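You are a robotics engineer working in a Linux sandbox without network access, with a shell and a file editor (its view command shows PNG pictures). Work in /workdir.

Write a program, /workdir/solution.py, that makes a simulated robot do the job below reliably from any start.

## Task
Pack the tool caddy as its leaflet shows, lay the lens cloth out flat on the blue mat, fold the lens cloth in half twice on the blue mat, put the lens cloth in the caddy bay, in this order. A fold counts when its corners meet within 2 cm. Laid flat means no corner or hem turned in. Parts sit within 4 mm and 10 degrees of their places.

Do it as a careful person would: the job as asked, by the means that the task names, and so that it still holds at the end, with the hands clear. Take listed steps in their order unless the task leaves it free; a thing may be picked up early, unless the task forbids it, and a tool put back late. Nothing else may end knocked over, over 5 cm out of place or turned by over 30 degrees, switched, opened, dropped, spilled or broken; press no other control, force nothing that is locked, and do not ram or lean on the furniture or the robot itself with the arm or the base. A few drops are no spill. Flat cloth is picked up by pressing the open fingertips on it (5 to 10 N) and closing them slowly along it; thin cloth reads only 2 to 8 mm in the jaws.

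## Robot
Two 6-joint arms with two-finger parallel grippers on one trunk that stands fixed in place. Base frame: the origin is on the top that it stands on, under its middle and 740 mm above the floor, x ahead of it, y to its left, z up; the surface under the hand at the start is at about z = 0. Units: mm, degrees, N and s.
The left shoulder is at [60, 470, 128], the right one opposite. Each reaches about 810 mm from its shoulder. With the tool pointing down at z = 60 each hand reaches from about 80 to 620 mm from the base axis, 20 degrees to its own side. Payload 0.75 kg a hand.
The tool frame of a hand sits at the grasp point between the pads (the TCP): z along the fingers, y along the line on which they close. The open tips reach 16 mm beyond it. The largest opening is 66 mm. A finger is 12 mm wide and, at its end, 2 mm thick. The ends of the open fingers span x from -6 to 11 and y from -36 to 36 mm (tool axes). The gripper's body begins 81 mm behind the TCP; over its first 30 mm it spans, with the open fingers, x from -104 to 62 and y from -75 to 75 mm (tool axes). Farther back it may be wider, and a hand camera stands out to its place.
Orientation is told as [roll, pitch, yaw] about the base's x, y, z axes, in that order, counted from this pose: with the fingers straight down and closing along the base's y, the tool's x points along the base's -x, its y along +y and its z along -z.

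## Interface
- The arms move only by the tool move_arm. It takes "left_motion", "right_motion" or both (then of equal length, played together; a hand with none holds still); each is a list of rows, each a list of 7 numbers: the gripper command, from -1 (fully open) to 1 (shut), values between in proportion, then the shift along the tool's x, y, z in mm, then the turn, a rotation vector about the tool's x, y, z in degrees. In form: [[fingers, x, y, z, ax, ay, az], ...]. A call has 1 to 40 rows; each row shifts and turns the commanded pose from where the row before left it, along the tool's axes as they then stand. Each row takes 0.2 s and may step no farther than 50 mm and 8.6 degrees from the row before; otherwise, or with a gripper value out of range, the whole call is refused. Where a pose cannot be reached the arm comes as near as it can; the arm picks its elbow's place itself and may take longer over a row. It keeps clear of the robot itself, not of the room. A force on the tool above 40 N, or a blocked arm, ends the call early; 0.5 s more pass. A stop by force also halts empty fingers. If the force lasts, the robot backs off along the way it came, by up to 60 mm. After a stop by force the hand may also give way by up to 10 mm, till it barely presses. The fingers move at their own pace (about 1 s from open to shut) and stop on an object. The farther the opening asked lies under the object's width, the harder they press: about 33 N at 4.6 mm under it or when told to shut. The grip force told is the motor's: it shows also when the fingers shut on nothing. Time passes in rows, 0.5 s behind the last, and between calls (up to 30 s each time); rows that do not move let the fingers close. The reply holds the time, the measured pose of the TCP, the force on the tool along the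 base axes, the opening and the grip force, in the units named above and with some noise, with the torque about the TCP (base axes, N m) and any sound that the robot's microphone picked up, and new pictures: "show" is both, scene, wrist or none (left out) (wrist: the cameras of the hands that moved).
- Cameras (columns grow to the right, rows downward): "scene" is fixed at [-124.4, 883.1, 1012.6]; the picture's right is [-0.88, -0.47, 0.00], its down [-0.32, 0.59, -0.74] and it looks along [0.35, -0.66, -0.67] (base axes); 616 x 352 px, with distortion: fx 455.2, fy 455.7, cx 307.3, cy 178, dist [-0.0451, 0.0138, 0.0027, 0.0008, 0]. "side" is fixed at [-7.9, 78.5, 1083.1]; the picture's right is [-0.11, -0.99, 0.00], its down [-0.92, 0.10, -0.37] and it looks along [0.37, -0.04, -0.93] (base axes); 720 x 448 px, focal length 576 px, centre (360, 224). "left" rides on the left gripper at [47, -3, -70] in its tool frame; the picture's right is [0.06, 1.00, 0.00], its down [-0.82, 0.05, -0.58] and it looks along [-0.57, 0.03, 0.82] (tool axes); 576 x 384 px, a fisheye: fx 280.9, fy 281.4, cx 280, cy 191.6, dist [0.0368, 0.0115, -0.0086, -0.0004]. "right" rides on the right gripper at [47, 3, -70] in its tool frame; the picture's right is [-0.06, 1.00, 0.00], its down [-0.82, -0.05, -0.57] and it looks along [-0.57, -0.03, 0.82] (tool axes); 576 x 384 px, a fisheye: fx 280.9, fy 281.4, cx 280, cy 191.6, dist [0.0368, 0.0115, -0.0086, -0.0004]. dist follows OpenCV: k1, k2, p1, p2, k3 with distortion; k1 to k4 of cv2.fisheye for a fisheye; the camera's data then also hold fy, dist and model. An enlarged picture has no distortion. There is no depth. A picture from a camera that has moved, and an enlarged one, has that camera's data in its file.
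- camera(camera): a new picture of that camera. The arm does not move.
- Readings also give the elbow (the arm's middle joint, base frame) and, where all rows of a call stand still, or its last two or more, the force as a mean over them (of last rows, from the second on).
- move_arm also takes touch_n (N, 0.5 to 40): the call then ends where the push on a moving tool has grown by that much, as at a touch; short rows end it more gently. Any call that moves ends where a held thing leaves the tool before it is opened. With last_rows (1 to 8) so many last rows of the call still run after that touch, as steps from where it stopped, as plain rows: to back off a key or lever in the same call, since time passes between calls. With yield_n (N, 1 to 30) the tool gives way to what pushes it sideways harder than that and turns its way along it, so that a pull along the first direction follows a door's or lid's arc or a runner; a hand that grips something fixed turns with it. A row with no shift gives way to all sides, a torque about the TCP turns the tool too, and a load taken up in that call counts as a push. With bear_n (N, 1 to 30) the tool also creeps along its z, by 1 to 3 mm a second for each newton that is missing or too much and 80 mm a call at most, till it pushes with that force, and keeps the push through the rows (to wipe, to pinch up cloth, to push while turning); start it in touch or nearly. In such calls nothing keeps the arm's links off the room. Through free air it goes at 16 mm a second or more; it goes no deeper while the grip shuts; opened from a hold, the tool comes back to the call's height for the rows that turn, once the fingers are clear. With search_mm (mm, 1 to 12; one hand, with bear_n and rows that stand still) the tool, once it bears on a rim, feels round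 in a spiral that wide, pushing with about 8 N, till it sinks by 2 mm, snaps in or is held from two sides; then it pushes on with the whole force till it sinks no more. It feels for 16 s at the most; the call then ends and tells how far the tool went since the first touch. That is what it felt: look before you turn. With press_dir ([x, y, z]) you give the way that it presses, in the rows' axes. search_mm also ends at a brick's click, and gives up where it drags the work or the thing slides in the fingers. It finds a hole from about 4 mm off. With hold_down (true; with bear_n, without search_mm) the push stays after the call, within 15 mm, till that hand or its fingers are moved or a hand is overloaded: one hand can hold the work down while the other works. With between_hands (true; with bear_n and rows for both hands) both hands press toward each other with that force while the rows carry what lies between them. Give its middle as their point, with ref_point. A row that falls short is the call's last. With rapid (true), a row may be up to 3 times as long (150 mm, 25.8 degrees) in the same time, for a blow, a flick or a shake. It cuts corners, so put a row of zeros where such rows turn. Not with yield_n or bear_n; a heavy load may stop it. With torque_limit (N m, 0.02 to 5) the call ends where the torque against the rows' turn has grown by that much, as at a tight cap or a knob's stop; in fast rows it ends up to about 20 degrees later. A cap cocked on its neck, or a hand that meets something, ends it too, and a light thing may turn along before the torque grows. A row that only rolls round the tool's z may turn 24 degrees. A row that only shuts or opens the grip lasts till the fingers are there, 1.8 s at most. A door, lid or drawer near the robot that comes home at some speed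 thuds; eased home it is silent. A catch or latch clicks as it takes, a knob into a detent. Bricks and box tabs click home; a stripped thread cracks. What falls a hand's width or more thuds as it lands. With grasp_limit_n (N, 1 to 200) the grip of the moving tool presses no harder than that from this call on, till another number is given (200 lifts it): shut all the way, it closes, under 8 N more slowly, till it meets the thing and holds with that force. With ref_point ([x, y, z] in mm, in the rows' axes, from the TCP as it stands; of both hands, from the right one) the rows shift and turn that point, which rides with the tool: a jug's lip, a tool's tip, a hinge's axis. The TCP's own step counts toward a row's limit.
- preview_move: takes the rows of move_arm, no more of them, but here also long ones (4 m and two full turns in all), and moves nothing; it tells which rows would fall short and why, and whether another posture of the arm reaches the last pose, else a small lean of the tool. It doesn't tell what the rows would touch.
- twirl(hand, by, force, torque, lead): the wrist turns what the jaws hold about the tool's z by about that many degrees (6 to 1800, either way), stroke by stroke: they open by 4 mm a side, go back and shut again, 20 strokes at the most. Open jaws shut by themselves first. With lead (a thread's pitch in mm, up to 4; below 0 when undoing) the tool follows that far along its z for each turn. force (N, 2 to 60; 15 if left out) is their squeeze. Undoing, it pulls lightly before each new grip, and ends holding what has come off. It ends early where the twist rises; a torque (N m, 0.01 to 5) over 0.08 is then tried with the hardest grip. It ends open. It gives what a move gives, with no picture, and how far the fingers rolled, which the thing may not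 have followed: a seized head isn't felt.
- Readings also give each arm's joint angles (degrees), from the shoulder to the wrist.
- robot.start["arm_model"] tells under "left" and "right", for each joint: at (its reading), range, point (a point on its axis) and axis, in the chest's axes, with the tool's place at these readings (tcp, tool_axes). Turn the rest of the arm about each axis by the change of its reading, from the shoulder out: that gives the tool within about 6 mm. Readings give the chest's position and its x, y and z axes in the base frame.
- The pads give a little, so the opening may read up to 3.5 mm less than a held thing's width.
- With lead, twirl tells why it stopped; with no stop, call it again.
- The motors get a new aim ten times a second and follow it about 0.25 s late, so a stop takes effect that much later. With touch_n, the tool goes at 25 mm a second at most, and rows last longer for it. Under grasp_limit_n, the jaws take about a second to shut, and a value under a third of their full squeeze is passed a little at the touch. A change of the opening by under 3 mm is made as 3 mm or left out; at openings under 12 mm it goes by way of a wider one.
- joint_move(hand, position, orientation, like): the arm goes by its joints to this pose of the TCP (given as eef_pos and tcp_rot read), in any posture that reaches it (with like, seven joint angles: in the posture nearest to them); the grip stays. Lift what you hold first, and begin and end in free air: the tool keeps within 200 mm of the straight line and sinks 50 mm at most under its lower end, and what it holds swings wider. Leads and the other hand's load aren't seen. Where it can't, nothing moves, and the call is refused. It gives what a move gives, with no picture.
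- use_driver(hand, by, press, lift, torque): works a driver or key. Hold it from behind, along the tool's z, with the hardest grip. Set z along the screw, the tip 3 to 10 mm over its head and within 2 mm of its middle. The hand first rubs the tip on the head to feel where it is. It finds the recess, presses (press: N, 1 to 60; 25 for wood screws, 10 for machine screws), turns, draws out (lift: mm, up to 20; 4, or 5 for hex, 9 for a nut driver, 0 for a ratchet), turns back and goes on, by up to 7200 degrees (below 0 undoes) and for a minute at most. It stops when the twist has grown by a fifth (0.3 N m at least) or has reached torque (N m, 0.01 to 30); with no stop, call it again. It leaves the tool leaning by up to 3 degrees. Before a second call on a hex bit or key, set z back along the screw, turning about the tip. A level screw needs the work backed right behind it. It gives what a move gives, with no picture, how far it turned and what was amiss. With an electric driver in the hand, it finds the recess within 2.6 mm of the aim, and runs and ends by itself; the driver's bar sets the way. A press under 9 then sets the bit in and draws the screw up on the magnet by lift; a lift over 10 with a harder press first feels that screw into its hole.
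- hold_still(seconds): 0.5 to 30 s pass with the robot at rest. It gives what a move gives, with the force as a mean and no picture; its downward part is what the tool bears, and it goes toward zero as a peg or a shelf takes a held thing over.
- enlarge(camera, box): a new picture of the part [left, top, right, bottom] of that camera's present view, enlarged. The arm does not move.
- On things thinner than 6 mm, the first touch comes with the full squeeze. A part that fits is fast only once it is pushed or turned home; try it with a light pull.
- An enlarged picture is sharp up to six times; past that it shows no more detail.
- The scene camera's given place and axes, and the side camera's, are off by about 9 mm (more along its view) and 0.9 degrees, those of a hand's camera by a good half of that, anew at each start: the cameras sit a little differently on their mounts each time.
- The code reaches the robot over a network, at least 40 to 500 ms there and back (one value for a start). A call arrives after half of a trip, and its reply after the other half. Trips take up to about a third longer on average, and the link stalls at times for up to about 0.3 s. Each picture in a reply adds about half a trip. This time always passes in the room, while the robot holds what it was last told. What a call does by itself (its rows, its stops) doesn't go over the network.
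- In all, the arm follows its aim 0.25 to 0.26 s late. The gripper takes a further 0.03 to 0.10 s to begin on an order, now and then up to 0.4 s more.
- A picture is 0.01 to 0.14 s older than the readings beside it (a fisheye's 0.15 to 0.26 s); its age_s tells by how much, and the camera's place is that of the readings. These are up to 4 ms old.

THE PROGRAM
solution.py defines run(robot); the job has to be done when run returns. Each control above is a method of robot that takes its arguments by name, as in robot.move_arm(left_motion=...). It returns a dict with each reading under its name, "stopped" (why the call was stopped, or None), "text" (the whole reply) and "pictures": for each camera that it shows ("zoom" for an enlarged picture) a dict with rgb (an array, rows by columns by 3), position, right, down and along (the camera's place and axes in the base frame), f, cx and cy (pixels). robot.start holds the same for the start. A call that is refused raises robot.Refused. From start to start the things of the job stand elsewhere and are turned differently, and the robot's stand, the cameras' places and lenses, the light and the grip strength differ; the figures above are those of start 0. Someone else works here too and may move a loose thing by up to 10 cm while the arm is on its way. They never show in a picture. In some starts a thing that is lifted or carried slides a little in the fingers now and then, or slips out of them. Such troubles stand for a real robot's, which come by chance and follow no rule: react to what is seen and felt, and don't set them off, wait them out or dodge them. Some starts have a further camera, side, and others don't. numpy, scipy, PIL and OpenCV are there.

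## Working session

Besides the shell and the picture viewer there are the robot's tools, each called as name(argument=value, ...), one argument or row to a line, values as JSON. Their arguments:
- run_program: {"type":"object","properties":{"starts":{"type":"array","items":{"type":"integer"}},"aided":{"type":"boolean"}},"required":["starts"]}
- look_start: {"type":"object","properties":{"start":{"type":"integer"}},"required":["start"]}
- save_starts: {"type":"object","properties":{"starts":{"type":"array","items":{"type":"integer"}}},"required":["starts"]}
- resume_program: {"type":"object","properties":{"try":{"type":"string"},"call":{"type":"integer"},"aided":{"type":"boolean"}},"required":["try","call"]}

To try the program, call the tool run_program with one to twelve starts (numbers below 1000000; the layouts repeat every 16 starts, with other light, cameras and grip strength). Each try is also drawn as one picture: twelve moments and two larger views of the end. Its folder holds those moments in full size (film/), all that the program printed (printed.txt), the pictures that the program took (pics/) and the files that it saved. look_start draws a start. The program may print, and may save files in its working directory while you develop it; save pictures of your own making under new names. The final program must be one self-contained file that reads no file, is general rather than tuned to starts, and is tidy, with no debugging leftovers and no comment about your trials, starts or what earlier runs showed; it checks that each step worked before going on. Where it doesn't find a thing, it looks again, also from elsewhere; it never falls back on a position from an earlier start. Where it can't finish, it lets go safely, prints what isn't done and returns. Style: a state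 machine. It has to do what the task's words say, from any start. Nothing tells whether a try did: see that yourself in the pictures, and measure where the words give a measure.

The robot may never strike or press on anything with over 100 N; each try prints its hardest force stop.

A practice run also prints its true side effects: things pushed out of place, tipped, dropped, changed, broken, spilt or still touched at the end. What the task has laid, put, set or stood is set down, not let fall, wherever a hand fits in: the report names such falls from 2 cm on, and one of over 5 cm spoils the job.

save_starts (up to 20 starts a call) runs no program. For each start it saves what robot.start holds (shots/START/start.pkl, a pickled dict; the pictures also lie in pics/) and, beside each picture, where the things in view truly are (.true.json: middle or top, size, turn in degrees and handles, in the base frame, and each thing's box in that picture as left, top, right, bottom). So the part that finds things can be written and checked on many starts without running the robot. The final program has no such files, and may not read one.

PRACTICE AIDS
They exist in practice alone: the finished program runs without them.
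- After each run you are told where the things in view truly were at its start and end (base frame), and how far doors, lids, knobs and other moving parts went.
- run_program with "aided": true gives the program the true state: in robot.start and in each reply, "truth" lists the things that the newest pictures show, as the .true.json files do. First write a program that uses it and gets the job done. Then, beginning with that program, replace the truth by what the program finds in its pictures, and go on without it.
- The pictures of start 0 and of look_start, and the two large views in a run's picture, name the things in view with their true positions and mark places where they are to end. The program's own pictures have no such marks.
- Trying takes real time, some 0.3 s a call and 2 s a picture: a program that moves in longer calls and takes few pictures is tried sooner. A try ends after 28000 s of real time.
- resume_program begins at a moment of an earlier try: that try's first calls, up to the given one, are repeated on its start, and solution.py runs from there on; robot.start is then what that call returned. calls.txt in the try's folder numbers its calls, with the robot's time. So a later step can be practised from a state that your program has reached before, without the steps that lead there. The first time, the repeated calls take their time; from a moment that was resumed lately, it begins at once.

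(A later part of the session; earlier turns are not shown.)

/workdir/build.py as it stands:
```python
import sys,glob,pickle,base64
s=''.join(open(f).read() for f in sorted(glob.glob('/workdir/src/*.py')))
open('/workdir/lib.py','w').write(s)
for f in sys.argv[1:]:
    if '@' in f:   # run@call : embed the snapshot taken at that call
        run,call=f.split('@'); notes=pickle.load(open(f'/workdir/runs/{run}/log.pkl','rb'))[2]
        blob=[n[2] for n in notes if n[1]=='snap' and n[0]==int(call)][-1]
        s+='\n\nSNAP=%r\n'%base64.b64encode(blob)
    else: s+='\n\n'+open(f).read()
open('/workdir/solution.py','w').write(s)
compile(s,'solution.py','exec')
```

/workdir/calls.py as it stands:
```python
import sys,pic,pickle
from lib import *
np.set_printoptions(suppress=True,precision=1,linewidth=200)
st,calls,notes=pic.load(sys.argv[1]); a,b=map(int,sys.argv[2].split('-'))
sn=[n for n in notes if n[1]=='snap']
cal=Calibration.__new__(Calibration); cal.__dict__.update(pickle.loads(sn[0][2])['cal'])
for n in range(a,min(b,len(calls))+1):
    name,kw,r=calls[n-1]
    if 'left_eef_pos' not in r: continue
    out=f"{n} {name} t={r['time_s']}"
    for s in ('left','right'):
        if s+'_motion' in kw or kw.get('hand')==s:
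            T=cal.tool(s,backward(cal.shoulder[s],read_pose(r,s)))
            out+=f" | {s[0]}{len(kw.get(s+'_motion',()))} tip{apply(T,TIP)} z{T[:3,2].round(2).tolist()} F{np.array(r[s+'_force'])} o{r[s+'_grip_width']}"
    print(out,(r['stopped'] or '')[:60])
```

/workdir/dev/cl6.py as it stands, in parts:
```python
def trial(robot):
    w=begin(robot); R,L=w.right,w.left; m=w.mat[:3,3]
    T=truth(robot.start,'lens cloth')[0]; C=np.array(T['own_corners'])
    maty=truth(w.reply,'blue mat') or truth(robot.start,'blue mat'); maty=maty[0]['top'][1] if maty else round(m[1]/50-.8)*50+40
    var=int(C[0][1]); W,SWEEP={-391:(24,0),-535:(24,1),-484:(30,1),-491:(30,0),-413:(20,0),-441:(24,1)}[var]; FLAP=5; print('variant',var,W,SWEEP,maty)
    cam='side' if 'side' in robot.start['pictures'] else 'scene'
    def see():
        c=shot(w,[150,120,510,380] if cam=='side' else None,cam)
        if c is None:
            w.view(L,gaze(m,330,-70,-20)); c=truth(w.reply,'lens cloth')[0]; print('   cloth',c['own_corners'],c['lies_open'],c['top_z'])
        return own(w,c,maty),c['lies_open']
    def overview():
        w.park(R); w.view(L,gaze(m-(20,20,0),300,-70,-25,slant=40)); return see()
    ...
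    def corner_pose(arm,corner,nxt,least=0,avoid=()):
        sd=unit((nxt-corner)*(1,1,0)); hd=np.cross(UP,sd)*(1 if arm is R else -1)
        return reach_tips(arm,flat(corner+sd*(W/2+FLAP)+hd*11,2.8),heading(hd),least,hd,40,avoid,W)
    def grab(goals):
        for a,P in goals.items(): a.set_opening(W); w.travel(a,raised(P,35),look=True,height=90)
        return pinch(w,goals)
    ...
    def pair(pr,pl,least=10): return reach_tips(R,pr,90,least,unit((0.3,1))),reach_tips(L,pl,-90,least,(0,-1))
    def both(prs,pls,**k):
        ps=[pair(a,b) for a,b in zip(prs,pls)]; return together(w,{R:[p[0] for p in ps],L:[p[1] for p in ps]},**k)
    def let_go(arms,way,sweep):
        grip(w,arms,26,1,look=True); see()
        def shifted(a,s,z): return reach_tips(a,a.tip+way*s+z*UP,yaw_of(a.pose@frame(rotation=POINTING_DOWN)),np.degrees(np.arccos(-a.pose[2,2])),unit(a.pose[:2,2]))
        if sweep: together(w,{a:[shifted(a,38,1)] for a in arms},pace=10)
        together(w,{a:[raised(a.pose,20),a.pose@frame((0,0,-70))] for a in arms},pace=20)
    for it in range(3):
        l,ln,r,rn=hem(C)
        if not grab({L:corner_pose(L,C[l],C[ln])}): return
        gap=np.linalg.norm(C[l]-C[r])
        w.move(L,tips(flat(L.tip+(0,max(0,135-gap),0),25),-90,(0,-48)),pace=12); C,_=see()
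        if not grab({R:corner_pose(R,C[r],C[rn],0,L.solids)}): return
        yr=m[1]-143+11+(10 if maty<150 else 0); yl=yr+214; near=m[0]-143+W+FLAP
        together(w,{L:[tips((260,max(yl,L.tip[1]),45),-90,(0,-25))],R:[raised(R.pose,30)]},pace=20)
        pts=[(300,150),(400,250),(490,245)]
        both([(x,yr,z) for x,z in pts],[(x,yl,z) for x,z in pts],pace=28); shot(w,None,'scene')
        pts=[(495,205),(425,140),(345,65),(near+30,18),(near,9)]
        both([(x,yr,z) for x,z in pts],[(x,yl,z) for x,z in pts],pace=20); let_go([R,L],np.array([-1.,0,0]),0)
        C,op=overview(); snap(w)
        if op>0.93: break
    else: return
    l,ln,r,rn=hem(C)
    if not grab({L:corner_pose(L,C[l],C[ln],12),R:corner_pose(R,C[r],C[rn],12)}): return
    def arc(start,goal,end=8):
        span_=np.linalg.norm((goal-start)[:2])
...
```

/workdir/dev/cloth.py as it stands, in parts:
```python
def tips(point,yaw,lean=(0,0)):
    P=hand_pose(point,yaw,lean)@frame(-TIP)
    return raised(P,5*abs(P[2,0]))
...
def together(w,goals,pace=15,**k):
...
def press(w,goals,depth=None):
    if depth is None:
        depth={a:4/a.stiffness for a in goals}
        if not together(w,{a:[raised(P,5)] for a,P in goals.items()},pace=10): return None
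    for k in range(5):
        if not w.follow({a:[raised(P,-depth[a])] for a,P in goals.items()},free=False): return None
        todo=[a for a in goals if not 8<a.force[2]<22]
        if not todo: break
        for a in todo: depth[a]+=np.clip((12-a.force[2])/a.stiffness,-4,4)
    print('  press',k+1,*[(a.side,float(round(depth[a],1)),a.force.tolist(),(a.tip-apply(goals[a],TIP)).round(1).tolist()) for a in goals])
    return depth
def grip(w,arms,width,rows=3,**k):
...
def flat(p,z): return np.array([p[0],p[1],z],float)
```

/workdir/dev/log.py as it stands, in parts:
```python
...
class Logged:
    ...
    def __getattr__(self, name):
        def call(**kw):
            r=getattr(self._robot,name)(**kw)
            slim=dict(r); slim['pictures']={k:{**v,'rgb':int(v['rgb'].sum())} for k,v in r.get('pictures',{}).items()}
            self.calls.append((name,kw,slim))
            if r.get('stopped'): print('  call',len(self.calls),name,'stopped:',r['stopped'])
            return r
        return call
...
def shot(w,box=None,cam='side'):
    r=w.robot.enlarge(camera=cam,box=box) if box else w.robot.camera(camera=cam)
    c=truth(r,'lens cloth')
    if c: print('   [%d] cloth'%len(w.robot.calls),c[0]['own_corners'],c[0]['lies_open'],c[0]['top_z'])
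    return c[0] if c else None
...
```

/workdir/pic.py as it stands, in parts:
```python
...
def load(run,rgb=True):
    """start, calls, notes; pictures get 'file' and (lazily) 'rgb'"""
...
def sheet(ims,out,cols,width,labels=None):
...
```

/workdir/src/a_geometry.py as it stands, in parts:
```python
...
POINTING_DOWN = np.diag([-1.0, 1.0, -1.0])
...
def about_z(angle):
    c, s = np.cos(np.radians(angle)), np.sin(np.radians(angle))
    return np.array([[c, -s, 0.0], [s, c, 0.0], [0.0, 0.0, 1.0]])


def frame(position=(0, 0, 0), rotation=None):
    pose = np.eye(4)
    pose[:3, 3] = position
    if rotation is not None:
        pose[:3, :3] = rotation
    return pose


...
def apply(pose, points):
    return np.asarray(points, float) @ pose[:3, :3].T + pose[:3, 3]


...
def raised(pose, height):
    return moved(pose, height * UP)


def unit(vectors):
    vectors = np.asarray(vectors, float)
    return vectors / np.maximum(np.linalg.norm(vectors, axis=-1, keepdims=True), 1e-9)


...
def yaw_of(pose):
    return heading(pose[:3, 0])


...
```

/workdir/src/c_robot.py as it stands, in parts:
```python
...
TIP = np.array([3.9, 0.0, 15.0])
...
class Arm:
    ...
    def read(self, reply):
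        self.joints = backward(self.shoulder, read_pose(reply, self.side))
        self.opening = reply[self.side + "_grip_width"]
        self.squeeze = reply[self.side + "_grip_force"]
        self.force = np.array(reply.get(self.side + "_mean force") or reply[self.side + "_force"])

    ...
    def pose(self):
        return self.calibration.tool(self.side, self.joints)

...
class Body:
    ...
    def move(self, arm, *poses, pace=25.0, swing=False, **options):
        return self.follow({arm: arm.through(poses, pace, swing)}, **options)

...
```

View /workdir/tmp/a.png

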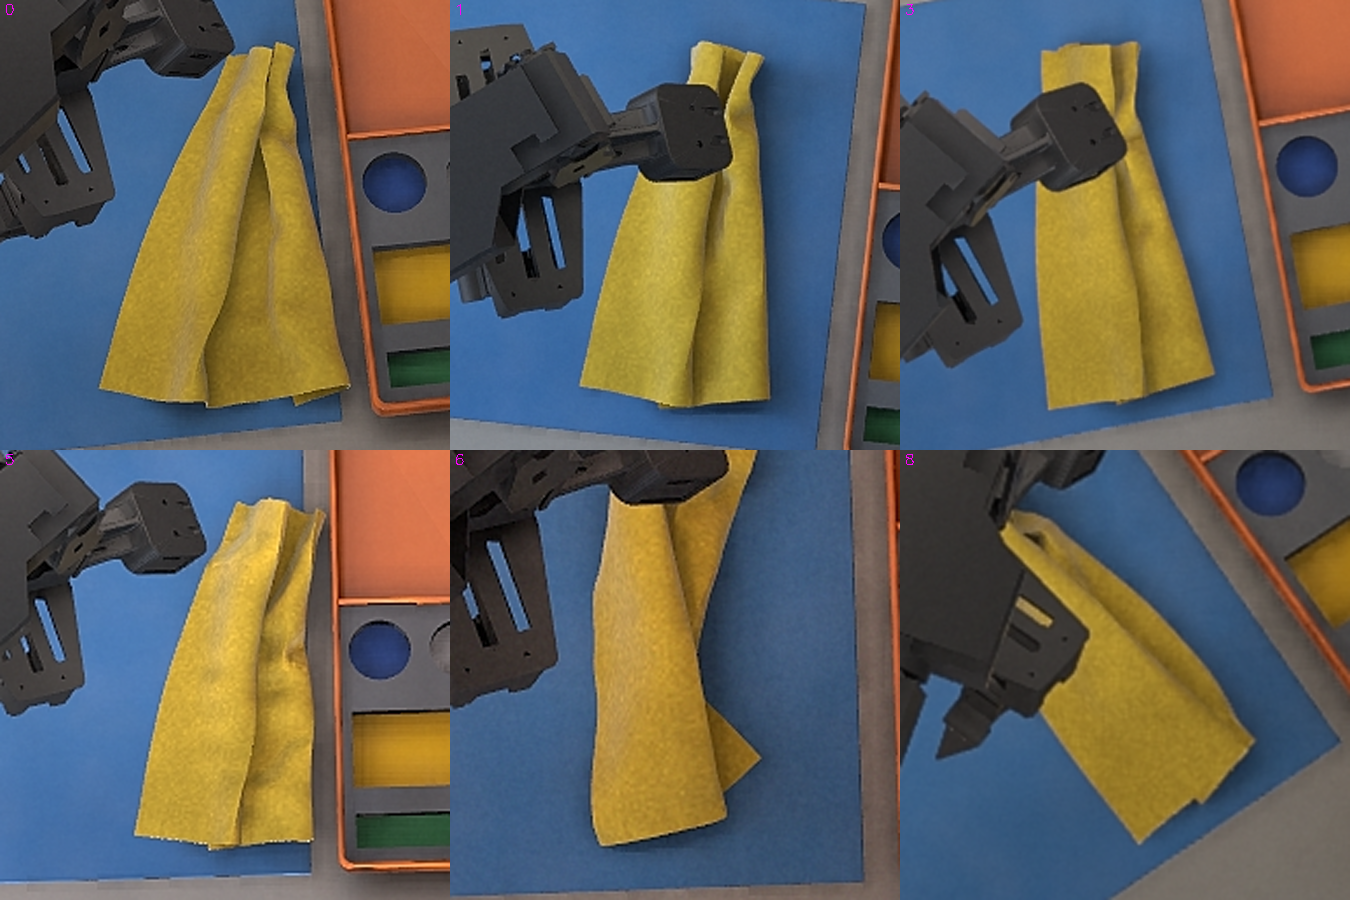

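```bash
cd /workdir; python3 pic.py 007_start0 3 1700 27-32; python3 - <<'E'
import json,glob
for s in range(16):
    f=sorted(glob.glob(f'/workdir/shots/{s}/pics/*scene*.true.json')+glob.glob(f'/workdir/shots/{s}/**/*side*.true.json',recursive=True))
    for g in f:
        d=json.load(open(g)); d=d if isinstance(d,list) else d.get('things',d)
        c=[t for t in d if t['name']=='lens cloth']
        if c: print(s,c[0]['own_corners'],c[0].get('top_z')); break
print(c[0])
E
```

```text
6 pictures
0 [[203.0, -391.0, 1.0], [212.0, -504.0, 1.0], [451.0, -471.0, 1.0], [439.0, -394.0, 1.0]] 40.0
1 [[179.0, -535.0, 1.0], [191.0, -646.0, 1.0], [429.0, -610.0, 1.0], [415.0, -529.0, 1.0]] 31.0
2 [[191.0, -524.0, 1.0], [191.0, -637.0, 1.0], [432.0, -622.0, 1.0], [426.0, -541.0, 1.0]] 41.0
3 [[204.0, -484.0, 1.0], [224.0, -597.0, 1.0], [458.0, -540.0, 1.0], [439.0, -465.0, 1.0]] 41.0
4 [[177.0, -484.0, 1.0], [188.0, -598.0, 1.0], [426.0, -560.0, 1.0], [413.0, -481.0, 1.0]] 42.0
5 [[179.0, -413.0, 1.0], [181.0, -527.0, 1.0], [422.0, -507.0, 1.0], [414.0, -428.0, 1.0]] 41.0
6 [[203.0, -491.0, 1.0], [212.0, -603.0, 1.0], [452.0, -571.0, 1.0], [439.0, -493.0, 1.0]] 40.0
7 [[261.0, -452.0, 1.0], [260.0, -566.0, 1.0], [501.0, -552.0, 1.0], [495.0, -473.0, 1.0]] 41.0
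8 [[203.0, -441.0, 1.0], [212.0, -554.0, 1.0], [451.0, -521.0, 1.0], [439.0, -444.0, 1.0]] 40.0
9 [[214.0, -480.0, 1.0], [240.0, -589.0, 1.0], [471.0, -519.0, 1.0], [447.0, -444.0, 1.0]] 41.0
10 [[198.0, -543.0, 1.0], [211.0, -655.0, 1.0], [449.0, -612.0, 1.0], [433.0, -534.0, 1.0]] 41.0
11 [[203.0, -441.0, 1.0], [212.0, -553.0, 1.0], [451.0, -521.0, 1.0], [439.0, -443.0, 1.0]] 40.0
12 [[175.0, -471.0, 1.0], [192.0, -582.0, 1.0], [428.0, -531.0, 1.0], [410.0, -453.0, 1.0]] 40.0
13 [[181.0, -471.0, 1.0], [185.0, -584.0, 1.0], [426.0, -559.0, 1.0], [417.0, -483.0, 1.0]] 42.0
14 [[187.0, -462.0, 1.0], [182.0, -575.0, 1.0], [423.0, -572.0, 1.0], [420.0, -494.0, 1.0]] 41.0
15 [[203.0, -441.0, 1.0], [212.0, -554.0, 1.0], [451.0, -521.0, 1.0], [439.0, -444.0, 1.0]] 40.0
{'name': 'lens cloth', 'centre': [325.0, -490.0, 11.0], 'corners': [[203.0, -441.0, 1.0], [212.0, -554.0, 1.0], [451.0, -521.0, 1.0], [439.0, -444.0, 1.0]], 'top_z': 40.0, 'own_corners': [[203.0, -441.0, 1.0], [212.0, -554.0, 1.0], [451.0, -521.0, 1.0], [439.0, -444.0, 1.0]], 'lies_open': 0.42, 'box': [346, 121, 408, 156]}
```

View /workdir/tmp/a.png

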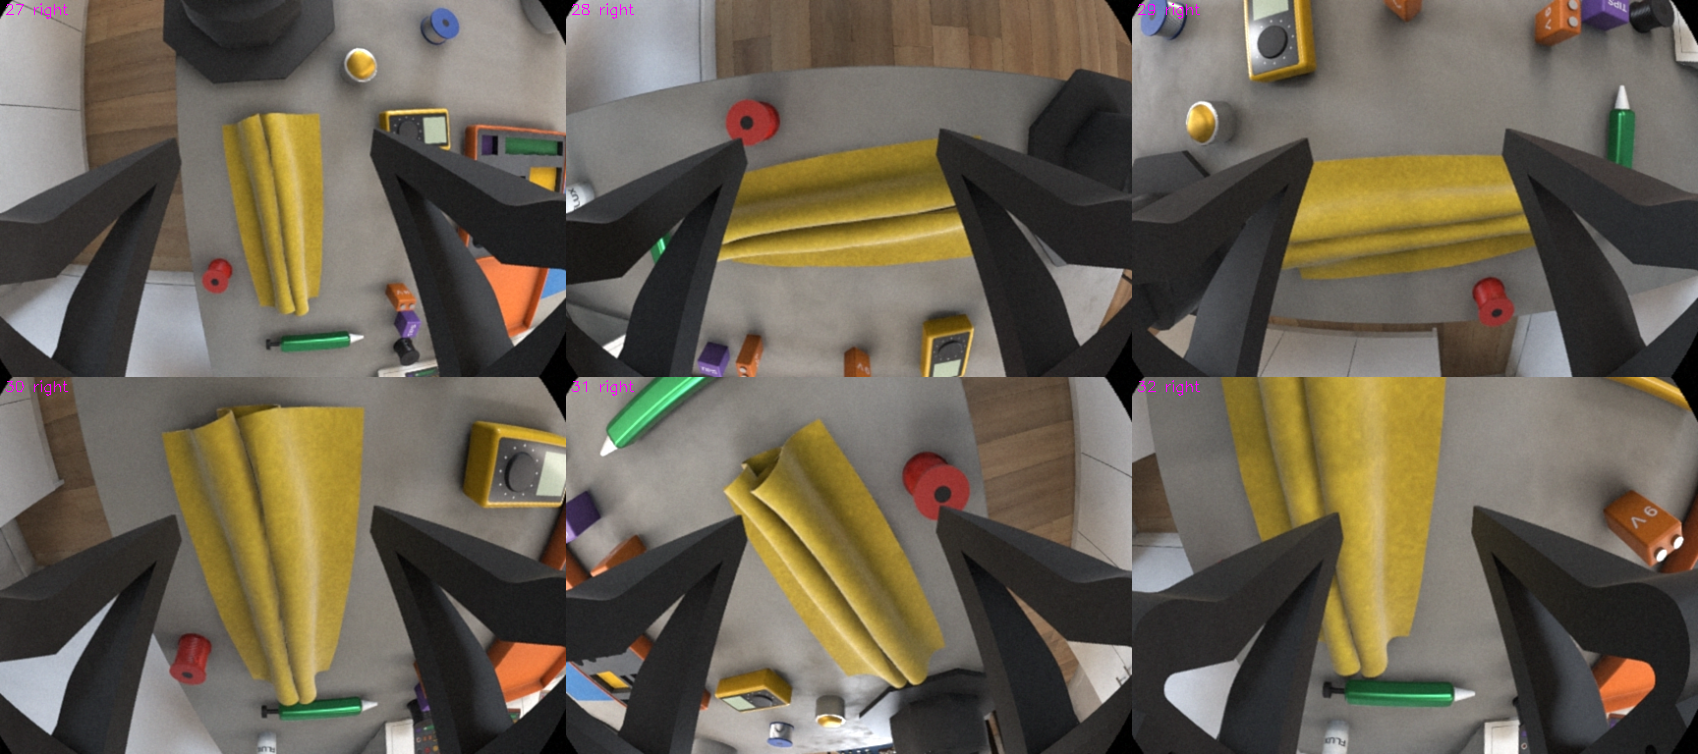

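```bash
cd /workdir
python3 - <<'E'
s=open('/workdir/dev/cl6.py').read()
s=s.replace("W,SWEEP={-391:(24,0),-535:(24,1),-484:(30,1),-491:(30,0),-413:(20,0),-441:(24,1)}[var]","W,SWEEP,HIGH={-391:(24,0,8),-535:(24,1,30),-484:(26,1,8),-491:(26,0,8),-413:(24,0,30),-441:(24,1,55)}[var]")
a=s.index("        gap=np.linalg.norm(C[l]-C[r])"); b=s.index("        pts=[(300,150)")
s=s[:a]+'''        if it==0:
            pivot=wide+240*d; t0=L.tip; y0=yaw_of(L.pose@frame(rotation=POINTING_DOWN))
            def fan(a): return tips(flat(pivot+about_z(-a)@(t0-pivot),HIGH),y0-a*0.8,(0,0))
            for a0,a1 in ((0,30),(30,45),(45,60)):
                w.move(L,*[fan(a) for a in np.linspace(a0,a1,3)[1:]],pace=12); C,_=see()
        w.move(L,tips(flat(L.tip,12),yaw_of(L.pose@frame(rotation=POINTING_DOWN)),30*unit((C[r]-C[l])[:2])),pace=12)
        if not grab({R:corner_pose(R,C[r],C[rn],0,L.solids)}): return
        yr=m[1]-143+11+(10 if maty<150 else 0); yl=yr+210; near=m[0]-143+W+FLAP
        together(w,{L:[raised(L.pose,40)],R:[raised(R.pose,40)]},pace=20)
'''+s[b:]
s=s.replace("pts=[(300,150),(400,250),(490,245)]","pts=[(330,150),(400,250),(490,245)]")
s=s.replace("shot(w,None,'scene')\n        pts","shot(w,[200,60,480,300],'scene'); print('  hang',L.tip,R.tip,L.force,R.force,L.opening,R.opening)\n        pts")
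s=s.replace("for it in range(3)","for it in range(2)")
open('/workdir/dev/cl7.py','w').write(s)
s=open('/workdir/dev/cloth.py').read()
s=s.replace("    print('  press',k+1,*[(a.side,float(round(depth[a],1)),a.force.tolist(),(a.tip-apply(goals[a],TIP)).round(1).tolist()) for a in goals])\n","")
open('/workdir/dev/cloth.py','w').write(s)
s=open('/workdir/dev/log.py').read()
s=s.replace("print('   [%d] cloth'%len(w.robot.calls),c[0]['own_corners'],c[0]['lies_open'],c[0]['top_z'])","print(' [%d]'%len(w.robot.calls),' '.join('%d,%d,%d'%tuple(p) for p in c[0]['own_corners']),c[0]['lies_open'],int(c[0]['top_z']))")
s=s.replace("r['stopped'])\n","r['stopped'][8:75])\n")
open('/workdir/dev/log.py','w').write(s)
E
python3 build.py dev/log.py dev/cloth.py dev/cl7.py
```

```text
(no output)
```

run_program(
  starts=[0,1,3,5,6,8],
  aided=true,
)

```text
start 0: the program ran to its end; ended at 239 s after 72 calls; force stops 0; side effects: none; picture: runs/014_start0/film.png
truly, at the start (base frame, mm): solder pump middle [511.0, -397.0, 11.0], turned 91.0 degrees; tip pack middle [489.0, -264.0, 17.0], turned 170.0 degrees; pocket multimeter middle [224.0, -276.0, 15.0], turned -86.0 degrees; meter battery middle [436.0, -285.0, 24.0], turned -5.0 degrees; meter battery middle [322.0, -268.0, 24.0], turned 44.0 degrees; flux bottle middle [621.0, -468.0, 39.0], turned 178.0 degrees; solder spool middle [91.0, -232.0, 15.0], turned -4.0 degrees; tip cleaner middle [152.0, -346.0, 14.0], turned 83.0 degrees; wire spool middle [394.0, -521.0, 17.0], turned -64.0 degrees; wire spool middle [547.0, -254.0, 17.0], turned -142.0 degrees; lens cloth middle [325.0, -440.0, 11.0], its own corners [[203.0, -391.0, 1.0], [212.0, -504.0, 1.0], [451.0, -471.0, 1.0], [439.0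, -394.0, 1.0]], 42% lying open; blue mat top [370.0, 190.0, 2.0], turned -90.0 degrees; caddy bay top [482.0, -90.0, 7.0], turned -90.0 degrees; diode box middle [380.0, 395.0, 11.0], turned -86.0 degrees; brown mailer right inner wall middle [320.0, 478.0, 2.0], turned to 0.0 degrees (shut 90.0, open 0.0); brown mailer right back ear middle [402.0, 551.0, 2.0], turned to 0.0 degrees (shut 90.0, open 0.0)
truly, at the end (base frame, mm): solder pump middle [511.0, -397.0, 11.0], turned 91.0 degrees; tip pack middle [489.0, -264.0, 17.0], turned 170.0 degrees; pocket multimeter middle [224.0, -276.0, 15.0], turned -86.0 degrees; meter battery middle [436.0, -285.0, 24.0], turned -5.0 degrees; meter battery middle [322.0, -268.0, 24.0], turned 44.0 degrees; flux bottle middle [621.0, -468.0, 39.0], turned 178.0 degrees; solder spool middle [91.0, -232.0, 15.0], turned -4.0 degrees; tip cleaner middle [152.0, -346.0, 14.0], turned 83.0 degrees; wire spool middle [394.0, -521.0, 17.0], turned -64.0 degrees; wire spool middle [547.0, -254.0, 17.0], turned -142.0 degrees; lens cloth middle [355.0, 158.0, 5.0], its own corners [[247.0, 285.0, 5.0], [238.0, 51.0, 3.0], [470.0, 43.0, 12.0], [472.0, 270.0, 15.0]], 93% lying open; blue mat top [370.0, 190.0, 2.0], turned -90.0 degrees; caddy bay top [482.0, -90.0, 7.0], turned -90.0 degrees; relay box middle [270.0, 395.0, 11.0], turned -90.0 degrees; diode box middle [380.0, 395.0, 11.0], turned -86.0 degrees; brown mailer right inner wall middle [320.0, 478.0, 2.0], turned to 0.0 degrees (shut 90.0, open 0.0)
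truly, parts that move: brown mailer right inner wall turns from 90 (shut) to 0 (open) degrees: 0 at the start, 0 to 0 on the way, 0 at the end; brown mailer right back ear turns from 90 (shut) to 0 (open) degrees: 0 at the start, 0 to 0 on the way, 0 at the end
snap  at 26
variant -391 24 0 190.0
  holds [('right', 3.4)]
 [39] 244,173,3 230,70,3 472,80,3 471,85,3 0.36 43
snap  at 39
  holds [('left', 1.9)]
 [46] 337,266,7 228,79,6 472,80,3 466,94,3 0.5 45
 [48] 390,296,6 235,119,3 472,80,3 461,94,3 0.53 37
 [50] 450,310,6 255,179,4 468,79,3 456,94,3 0.55 39
  holds [('right', 2.3)]
 [60] 485,280,242 482,55,232 477,53,28 503,255,26 0.12 254
  hang [489.1  265.53 247.43] [488.58  56.38 247.39] [-6.4  1.2 -4.1] [2.9 3.1 1.1] 1.9 2.3
 [63] 258,279,3 241,44,3 469,40,10 480,264,15 0.93 22
 [67] 258,279,3 241,44,3 469,40,10 480,264,15 0.93 22
snap  at 67
  call 72 move_arm stopped: in row 5 (left hand): the held thing left the tool; the commanded p
  holds [('left', 0.0)]

start 1: the program ran to its end; ended at 236 s after 73 calls; force stops 0; side effects: none; picture: runs/014_start1/film.png
truly, at the start (base frame, mm): solder pump middle [423.0, -408.0, 11.0], turned -97.0 degrees; tip pack middle [538.0, -457.0, 17.0], turned 162.0 degrees; pocket multimeter middle [241.0, -380.0, 15.0], turned -46.0 degrees; meter battery middle [639.0, -443.0, 24.0], turned -21.0 degrees; meter battery middle [577.0, -504.0, 24.0], turned -34.0 degrees; flux bottle middle [545.0, -391.0, 39.0], turned -72.0 degrees; solder spool middle [342.0, -369.0, 15.0], turned 3.0 degrees; tip cleaner middle [347.0, -437.0, 14.0], turned 28.0 degrees; wire spool middle [484.0, -615.0, 17.0], turned 62.0 degrees; wire spool middle [668.0, -599.0, 17.0], turned -53.0 degrees; lens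 cloth middle [302.0, -583.0, 9.0], its own corners [[179.0, -535.0, 1.0], [191.0, -646.0, 1.0], [429.0, -610.0, 1.0], [415.0, -529.0, 1.0]], 42% lying open; blue mat top [370.0, 90.0, 2.0], turned -90.0 degrees; caddy bay top [482.0, -190.0, 7.0], turned -90.0 degrees; brown mailer right back ear middle [401.0, 452.0, 2.0], turned to 0.0 degrees (shut 90.0, open 0.0); brown mailer right outer wall middle [320.0, 443.0, 2.0], turned to -0.0 degrees (shut 90.0, open 0.0); brown mailer right lid wing middle [485.0, 462.0, 2.0], turned to 0.0 degrees (shut 90.0, open 0.0)
truly, at the end (base frame, mm): solder pump middle [423.0, -408.0, 11.0], turned -97.0 degrees; tip pack middle [538.0, -457.0, 17.0], turned 162.0 degrees; pocket multimeter middle [241.0, -380.0, 15.0], turned -46.0 degrees; meter battery middle [639.0, -443.0, 24.0], turned -21.0 degrees; meter battery middle [577.0, -504.0, 24.0], turned -34.0 degrees; flux bottle middle [545.0, -391.0, 39.0], turned -72.0 degrees; solder spool middle [342.0, -369.0, 15.0], turned 3.0 degrees; tip cleaner middle [347.0, -437.0, 14.0], turned 28.0 degrees; wire spool middle [484.0, -615.0, 17.0], turned 62.0 degrees; wire spool middle [668.0, -599.0, 17.0], turned -53.0 degrees; lens cloth middle [363.0, 59.0, 5.0], its own corners [[250.0, 192.0, 3.0], [251.0, -39.0, 3.0], [478.0, -60.0, 10.0], [477.0, 139.0, 3.0]], 92% lying open; blue mat top [370.0, 90.0, 2.0], turned -90.0 degrees; caddy bay top [482.0, -190.0, 7.0], turned -90.0 degrees; relay box middle [270.0, 295.0, 11.0], turned -90.0 degrees; diode box middle [380.0, 295.0, 11.0], turned -86.0 degrees; brown mailer right inner wall middle [320.0, 378.0, 2.0], turned to 0.0 degrees (shut 90.0, open 0.0)
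truly, parts that move: brown mailer right back ear turns from 90 (shut) to 0 (open) degrees: 0 at the start, 0 to 0 on the way, 0 at the end; brown mailer right outer wall turns from 90 (shut) to 0 (open) degrees: -0 at the start, -0 to -0 on the way, -0 at the end; brown mailer right lid wing turns from 90 (shut) to 0 (open) degrees: 0 at the start, 0 to 0 on the way, 0 at the end; brown mailer right wall top turns from 90 (shut) to 0 (open) degrees: 0 at the start, 0 to 0 on the way, 0 at the end; brown mailer right inner wall turns from 90 (shut) to 0 (open) degrees: 0 at the start, 0 to 0 on the way, 0 at the end
snap  at 27
variant -535 24 1 90.0
  holds [('right', 3.0)]
 [40] 243,79,3 247,-6,3 485,41,3 482,52,3 0.35 49
snap  at 40
  holds [('left', 1.2)]
 [48] 311,186,22 248,-4,5 485,43,3 480,52,3 0.48 41
 [50] 355,228,23 249,26,3 485,43,3 480,52,3 0.5 43
 [52] 410,254,23 261,79,5 485,43,3 479,52,2 0.49 46
  holds [('right', 1.8)]
 [61] 489,190,235 486,-34,236 483,-58,20 481,157,10 0.09 259
  hang [491.17 181.7  245.38] [491.87 -28.61 248.94] [ 1.9 -1.3  1.3] [3.9 3.9 1.9] 0.9 1.8
 [64] 257,190,3 251,-39,3 478,-60,10 477,139,3 0.92 36
 [68] 257,190,3 251,-39,3 478,-60,10 477,139,3 0.92 36
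snap  at 68
  call 73 move_arm stopped: in row 4 (left hand): the held thing left the tool; the commanded p
  holds [('left', 0.0)]

start 3: the program ran to its end; ended at 267 s after 78 calls; force stops 0; side effects: sc cloth is still touched; picture: runs/014_start3/film.png
truly, at the start (base frame, mm): solder pump middle [458.0, -351.0, 11.0], turned -91.0 degrees; tip pack middle [428.0, -565.0, 17.0], turned 172.0 degrees; pocket multimeter middle [121.0, -300.0, 15.0], turned -65.0 degrees; meter battery middle [501.0, -455.0, 24.0], turned 43.0 degrees; meter battery middle [531.0, -319.0, 24.0], turned -20.0 degrees; flux bottle middle [398.0, -382.0, 39.0], turned 126.0 degrees; solder spool middle [323.0, -344.0, 15.0], turned 113.0 degrees; tip cleaner middle [507.0, -389.0, 14.0], turned 89.0 degrees; wire spool middle [353.0, -282.0, 17.0], turned -88.0 degrees; wire spool middle [652.0, -392.0, 17.0], turned 71.0 degrees; lens cloth middle [330.0, -523.0, 12.0], its own corners [[204.0, -484.0, 1.0], [224.0, -597.0, 1.0], [458.0, -540.0, 1.0], [439.0, -465.0, 1.0]], 42% lying open; blue mat top [370.0, 140.0, 2.0], turned -90.0 degrees; caddy bay top [482.0, -140.0, 7.0], turned -90.0 degrees; brown mailer right back ear middle [401.0, 502.0, 2.0], turned to 0.0 degrees (shut 90.0, open 0.0); brown mailer right wall top middle [320.0, 460.0, 2.0], turned to 0.0 degrees (shut 90.0, open 0.0); brown mailer right outer wall middle [320.0, 493.0, 2.0], turned to -0.0 degrees (shut 90.0, open 0.0)
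truly, at the end (base frame, mm): solder pump middle [458.0, -351.0, 11.0], turned -91.0 degrees; tip pack middle [429.0, -562.0, 17.0], turned 166.0 degrees; pocket multimeter middle [121.0, -300.0, 15.0], turned -65.0 degrees; meter battery middle [501.0, -455.0, 24.0], turned 43.0 degrees; meter battery middle [531.0, -319.0, 24.0], turned -20.0 degrees; flux bottle middle [398.0, -382.0, 39.0], turned 126.0 degrees; solder spool middle [323.0, -344.0, 15.0], turned 113.0 degrees; tip cleaner middle [507.0, -389.0, 14.0], turned 89.0 degrees; wire spool middle [353.0, -282.0, 17.0], turned -88.0 degrees; wire spool middle [652.0, -392.0, 17.0], turned 71.0 degrees; lens cloth middle [356.0, 118.0, 6.0], its own corners [[272.0, 243.0, 7.0], [248.0, 15.0, 3.0], [463.0, -2.0, 6.0], [471.0, 235.0, 3.0]], 88% lying open; blue mat top [370.0, 140.0, 2.0], turned -90.0 degrees; caddy bay top [482.0, -140.0, 7.0], turned -90.0 degrees; relay box middle [270.0, 345.0, 11.0], turned -90.0 degrees; diode box middle [380.0, 345.0, 11.0], turned -86.0 degrees; tool caddy middle [392.0, -140.0, 14.0], turned -90.0 degrees
truly, parts that move: brown mailer right back ear turns from 90 (shut) to 0 (open) degrees: 0 at the start, 0 to 0 on the way, 0 at the end; brown mailer right wall top turns from 90 (shut) to 0 (open) degrees: 0 at the start, 0 to 0 on the way, 0 at the end; brown mailer right outer wall turns from 90 (shut) to 0 (open) degrees: -0 at the start, -0 to -0 on the way, -0 at the end; brown mailer right inner wall turns from 90 (shut) to 0 (open) degrees: 0 at the start, 0 to 0 on the way, 0 at the end
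snap  at 26
variant -484 26 1 140.0
  holds [('right', 3.2)]
 [40] 239,139,3 232,62,3 478,89,3 478,98,3 0.39 28
snap  at 40
  holds [('left', 1.4)]
 [47] 315,240,10 234,64,3 478,89,3 476,99,3 0.54 30
 [49] 360,281,7 239,83,3 478,90,3 477,100,3 0.56 40
 [51] 417,307,7 252,146,4 475,87,3 477,100,3 0.57 43
  holds [('right', 1.9)]
 [60] 488,238,240 480,15,238 477,3,31 497,224,27 0.13 260
  hang [489.54 227.66 244.29] [486.04  19.5  254.37] [-0.6 -1.1 -1.7] [0.4 1.8 0.1] 1.4 1.9
 [63] 269,242,9 251,10,3 461,-7,4 484,228,3 0.9 24
 [67] 260,241,12 251,10,3 461,-7,4 484,228,3 0.9 24
snap  at 67
  holds [('left', 1.6)]
  holds [('right', 0.0)]

start 5: the program ran to its end; ended at 265 s after 80 calls; force stops 0; side effects: sc cloth is still touched; picture: runs/014_start5/film.png
truly, at the start (base frame, mm): solder pump middle [439.0, -313.0, 11.0], turned -93.0 degrees; tip pack middle [446.0, -495.0, 17.0], turned -10.0 degrees; pocket multimeter middle [310.0, -254.0, 15.0], turned -165.0 degrees; meter battery middle [184.0, -344.0, 24.0], turned -108.0 degrees; meter battery middle [538.0, -531.0, 24.0], turned 104.0 degrees; flux bottle middle [673.0, -387.0, 39.0], turned -160.0 degrees; solder spool middle [126.0, -315.0, 15.0], turned 118.0 degrees; tip cleaner middle [507.0, -291.0, 14.0], turned -162.0 degrees; wire spool middle [527.0, -421.0, 17.0], turned -87.0 degrees; wire spool middle [576.0, -388.0, 17.0], turned 83.0 degrees; lens cloth middle [298.0, -471.0, 12.0], its own corners [[179.0, -413.0, 1.0], [181.0, -527.0, 1.0], [422.0, -507.0, 1.0], [414.0, -428.0, 1.0]], 42% lying open; blue mat top [370.0, 190.0, 2.0], turned -90.0 degrees; caddy bay top [482.0, -90.0, 7.0], turned -90.0 degrees; diode box middle [380.0, 395.0, 11.0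], turned -86.0 degrees; brown mailer right inner wall middle [320.0, 478.0, 2.0], turned to 0.0 degrees (shut 90.0, open 0.0); brown mailer right back ear middle [402.0, 551.0, 2.0], turned to 0.0 degrees (shut 90.0, open 0.0)
truly, at the end (base frame, mm): solder pump middle [439.0, -313.0, 11.0], turned -93.0 degrees; tip pack middle [446.0, -495.0, 17.0], turned -10.0 degrees; pocket multimeter middle [310.0, -254.0, 15.0], turned -165.0 degrees; meter battery middle [184.0, -344.0, 24.0], turned -108.0 degrees; meter battery middle [538.0, -531.0, 24.0], turned 104.0 degrees; flux bottle middle [673.0, -387.0, 39.0], turned -160.0 degrees; solder spool middle [126.0, -315.0, 15.0], turned 118.0 degrees; tip cleaner middle [507.0, -291.0, 14.0], turned -162.0 degrees; wire spool middle [527.0, -421.0, 17.0], turned -87.0 degrees; wire spool middle [576.0, -388.0, 17.0], turned 83.0 degrees; lens cloth middle [369.0, 59.0, 12.0], its own corners [[379.0, 46.0, 3.0], [288.0, 19.0, 7.0], [465.0, 29.0, 17.0], [500.0, 104.0, 3.0]], 36% lying open; blue mat top [370.0, 190.0, 2.0], turned -90.0 degrees; caddy bay top [482.0, -91.0, 7.0], turned -90.0 degrees; tool caddy middle [392.0, -91.0, 14.0], turned -90.0 degrees; caddy leaflet middle [692.0, -80.0, 133.0], turned -90.0 degrees; buzzer carton middle [725.0, 203.0, 20.0], turned -88.0 degrees
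truly, parts that move: brown mailer right inner wall turns from 90 (shut) to 0 (open) degrees: 0 at the start, 0 to 0 on the way, 0 at the end; brown mailer right back ear turns from 90 (shut) to 0 (open) degrees: 0 at the start, 0 to 0 on the way, 0 at the end
snap  at 26
variant -413 24 0 190.0
  holds [('right', 3.1)]
 [40] 243,155,3 246,66,3 478,67,3 478,94,5 0.38 43
snap  at 40
  holds [('left', 1.4)]
  call 46 move_arm stopped: in row 11 (left hand): the held thing left the tool; the commanded 
 [47] 282,222,3 246,66,3 478,66,3 473,100,3 0.49 32
 [50] 282,222,3 246,66,3 478,66,3 473,100,3 0.49 32
 [52] 282,222,3 246,66,3 478,66,3 473,100,3 0.49 32
  holds [('right', 1.2)]
 [61] 454,64,115 502,16,192 496,17,22 503,90,3 0.13 249
  hang [489.07 273.75 246.49] [492.26  61.09 248.44] [-2.8  1.3 -2.6] [4.9 5.3 3. ] 0.0 1.2
 [64] 384,45,6 290,22,7 471,22,13 500,104,3 0.36 39
 [68] 384,45,6 290,22,7 471,22,13 500,104,3 0.36 39
snap  at 68
  holds [('left', 1.4)]
  holds [('right', 0.0)]

start 6: the program ran to its end; ended at 160 s after 45 calls; force stops 0; side effects: none; picture: runs/014_start6/film.png
truly, at the start (base frame, mm): solder pump middle [428.0, -392.0, 11.0], turned 4.0 degrees; tip pack middle [570.0, -544.0, 17.0], turned -81.0 degrees; pocket multimeter middle [75.0, -260.0, 15.0], turned -152.0 degrees; meter battery middle [547.0, -495.0, 24.0], turned -94.0 degrees; meter battery middle [462.0, -331.0, 24.0], turned 77.0 degrees; flux bottle middle [492.0, -504.0, 39.0], turned -119.0 degrees; solder spool middle [250.0, -359.0, 15.0], turned 111.0 degrees; tip cleaner middle [645.0, -440.0, 14.0], turned 8.0 degrees; wire spool middle [361.0, -333.0, 17.0], turned -117.0 degrees; wire spool middle [706.0, -495.0, 17.0], turned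 53.0 degrees; lens cloth middle [325.0, -540.0, 11.0], its own corners [[203.0, -491.0, 1.0], [212.0, -603.0, 1.0], [452.0, -571.0, 1.0], [439.0, -493.0, 1.0]], 42% lying open; blue mat top [370.0, 90.0, 2.0], turned -90.0 degrees; caddy bay top [482.0, -190.0, 7.0], turned -90.0 degrees; tool caddy middle [392.0, -190.0, 14.0], turned -90.0 degrees; relay box middle [270.0, 295.0, 11.0], turned -90.0 degrees; diode box middle [380.0, 295.0, 11.0], turned -86.0 degrees
truly, at the end (base frame, mm): solder pump middle [428.0, -392.0, 11.0], turned 4.0 degrees; tip pack middle [570.0, -544.0, 17.0], turned -81.0 degrees; pocket multimeter middle [75.0, -260.0, 15.0], turned -152.0 degrees; meter battery middle [547.0, -495.0, 24.0], turned -94.0 degrees; meter battery middle [462.0, -331.0, 24.0], turned 77.0 degrees; flux bottle middle [492.0, -504.0, 39.0], turned -119.0 degrees; solder spool middle [250.0, -359.0, 15.0], turned 111.0 degrees; tip cleaner middle [645.0, -440.0, 14.0], turned 8.0 degrees; wire spool middle [361.0, -333.0, 17.0], turned -117.0 degrees; wire spool middle [706.0, -495.0, 17.0], turned 53.0 degrees; lens cloth middle [360.0, 50.0, 11.0], its own corners [[249.0, 116.0, 9.0], [239.0, 14.0, 4.0], [481.0, 25.0, 3.0], [475.0, 45.0, 3.0]], 43% lying open; blue mat top [370.0, 90.0, 2.0], turned -90.0 degrees; caddy bay top [482.0, -190.0, 7.0], turned -90.0 degrees; relay box middle [270.0, 295.0, 11.0], turned -90.0 degrees; diode box middle [380.0, 295.0, 11.0], turned -86.0 degrees; brown mailer right inner wall middle [320.0, 378.0, 2.0], turned to 0.0 degrees (shut 90.0, open 0.0)
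truly, parts that move: brown mailer right outer wall turns from 90 (shut) to 0 (open) degrees: -0 at the start, -0 to -0 on the way, -0 at the end; brown mailer right wall top turns from 90 (shut) to 0 (open) degrees: 0 at the start, 0 to 0 on the way, 0 at the end; brown mailer right inner wall turns from 90 (shut) to 0 (open) degrees: 0 at the start, 0 to 0 on the way, 0 at the end
snap  at 27
variant -491 26 0 90.0
  holds [('right', 3.5)]
 [40] 250,115,11 239,14,4 481,25,3 475,45,3 0.4 54
snap  at 40
  call 45 move_arm stopped: in row 4 (left hand): the held thing left the tool; the commanded p
  holds [('left', 0.2)]

start 8: the program ran to its end; ended at 235 s after 71 calls; force stops 0; side effects: none; picture: runs/014_start8/film.png
truly, at the start (base frame, mm): solder pump middle [470.0, -368.0, 11.0], turned 78.0 degrees; tip pack middle [584.0, -387.0, 17.0], turned -149.0 degrees; pocket multimeter middle [124.0, -284.0, 15.0], turned 83.0 degrees; meter battery middle [559.0, -307.0, 24.0], turned -111.0 degrees; meter battery middle [500.0, -496.0, 24.0], turned 76.0 degrees; flux bottle middle [313.0, -312.0, 39.0], turned 57.0 degrees; solder spool middle [238.0, -386.0, 15.0], turned 105.0 degrees; tip cleaner middle [533.0, -448.0, 14.0], turned 95.0 degrees; wire spool middle [319.0, -378.0, 17.0], turned -98.0 degrees; wire spool middle [373.0, -300.0, 17.0], turned -118.0 degrees; lens cloth middle [325.0, -490.0, 11.0], its own corners [[203.0, -441.0, 1.0], [212.0, -554.0, 1.0], [451.0, -521.0, 1.0], [439.0, -444.0, 1.0]], 42% lying open; blue mat top [370.0, 140.0, 2.0], turned -90.0 degrees; caddy bay top [482.0, -140.0, 7.0], turned -90.0 degrees; brown mailer right back ear middle [402.0, 501.0, 2.0], turned to 0.0 degrees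 (shut 90.0, open 0.0); brown mailer right wall top middle [320.0, 460.0, 2.0], turned to 0.0 degrees (shut 90.0, open 0.0); brown mailer right outer wall middle [320.0, 492.0, 2.0], turned to -0.0 degrees (shut 90.0, open 0.0)
truly, at the end (base frame, mm): solder pump middle [470.0, -368.0, 11.0], turned 78.0 degrees; tip pack middle [584.0, -387.0, 17.0], turned -149.0 degrees; pocket multimeter middle [124.0, -284.0, 15.0], turned 83.0 degrees; meter battery middle [559.0, -307.0, 24.0], turned -111.0 degrees; meter battery middle [500.0, -496.0, 24.0], turned 76.0 degrees; flux bottle middle [313.0, -312.0, 39.0], turned 57.0 degrees; solder spool middle [238.0, -386.0, 15.0], turned 105.0 degrees; tip cleaner middle [533.0, -448.0, 14.0], turned 95.0 degrees; wire spool middle [319.0, -378.0, 17.0], turned -98.0 degrees; wire spool middle [373.0, -300.0, 17.0], turned -118.0 degrees; lens cloth middle [353.0, 99.0, 7.0], its own corners [[259.0, 238.0, 4.0], [253.0, 10.0, 10.0], [408.0, -18.0, 3.0], [473.0, 189.0, 11.0]], 83% lying open; blue mat top [370.0, 140.0, 2.0], turned -90.0 degrees; caddy bay top [482.0, -140.0, 7.0], turned -90.0 degrees; relay box middle [270.0, 345.0, 11.0], turned -90.0 degrees; diode box middle [380.0, 345.0, 11.0], turned -86.0 degrees; brown mailer right inner wall middle [320.0, 428.0, 2.0], turned to 0.0 degrees (shut 90.0, open 0.0)
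truly, parts that move: brown mailer right back ear turns from 90 (shut) to 0 (open) degrees: 0 at the start, 0 to 0 on the way, 0 at the end; brown mailer right wall top turns from 90 (shut) to 0 (open) degrees: 0 at the start, 0 to 0 on the way, 0 at the end; brown mailer right outer wall turns from 90 (shut) to 0 (open) degrees: -0 at the start, -0 to -0 on the way, -0 at the end; brown mailer right inner wall turns from 90 (shut) to 0 (open) degrees: 0 at the start, 0 to 0 on the way, 0 at the end
snap  at 26
variant -441 24 1 140.0
  holds [('right', 3.4)]
 [39] 240,147,3 252,51,3 480,92,3 478,98,3 0.46 32
snap  at 39
  holds [('left', 1.4)]
 [46] 317,253,47 250,55,13 480,93,3 470,107,3 0.53 55
 [48] 366,291,48 252,107,11 475,89,3 466,105,3 0.53 56
 [50] 423,315,47 263,167,11 468,85,3 464,104,3 0.55 54
  holds [('right', 1.9)]
 [59] 486,240,236 473,14,233 467,-11,43 497,184,14 0.1 256
  hang [490.14 225.1  245.81] [488.16  16.33 248.41] [ 4.8 -4.2  3.5] [0.9 0.7 0.1] 1.4 1.9
 [62] 260,238,6 253,10,10 408,-18,3 473,189,11 0.84 30
 [66] 260,238,6 253,10,10 408,-18,3 473,189,11 0.84 30
snap  at 66
  call 71 move_arm stopped: in row 4 (left hand): the held thing left the tool; the commanded p
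  holds [('left', 0.5)]
```

```bash
cd /workdir; cat > crops.py <<'E'
"""crops.py out cols width run:cam:A-B ... : crops round the yellow cloth"""
import sys,pic,cv2,numpy as np
def crop(im,pad=22):
    hsv=cv2.cvtColor(im,cv2.COLOR_RGB2HSV); m=((hsv[...,0]>19)&(hsv[...,0]<33)&(hsv[...,1]>110)).astype(np.uint8)
    n,l,s,c=cv2.connectedComponentsWithStats(cv2.dilate(m,np.ones((9,9))))
    if n<2: return im
    k=1+s[1:,4].argmax(); x,y,w,h=s[k,:4]; S=max(w,h)+2*pad; cx,cy=x+w//2,y+h//2
    im=cv2.copyMakeBorder(im,500,500,500,500,0); return im[cy+500-S//2:cy+500+S//2,cx+500-S//2:cx+500+S//2]
if __name__=='__main__':
    ims=[];lab=[]
    for a in sys.argv[4:]:
        run,cam,rng=a.split(':'); st,calls,notes=pic.load(run)
        for r in rng.split(','):
          lo,_,hi=r.partition('-')
          for n in range(int(lo),min(int(hi or lo),len(calls))+1):
            for c,p in calls[n-1][2]['pictures'].items():
                if c in cam.split(','): ims.append(crop(pic.rgb(p))); lab.append(f'{run[9:]}:{n}')
    pic.sheet(ims,sys.argv[1],int(sys.argv[2]),int(sys.argv[3]),lab)
E
python3 crops.py tmp/a.png 6 1800 014_start0:zoom:39-60,67 014_start1:zoom:40-61,68 014_start3:zoom:40-60,67 014_start8:zoom:39-59,66
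```

```text
(no output)
```

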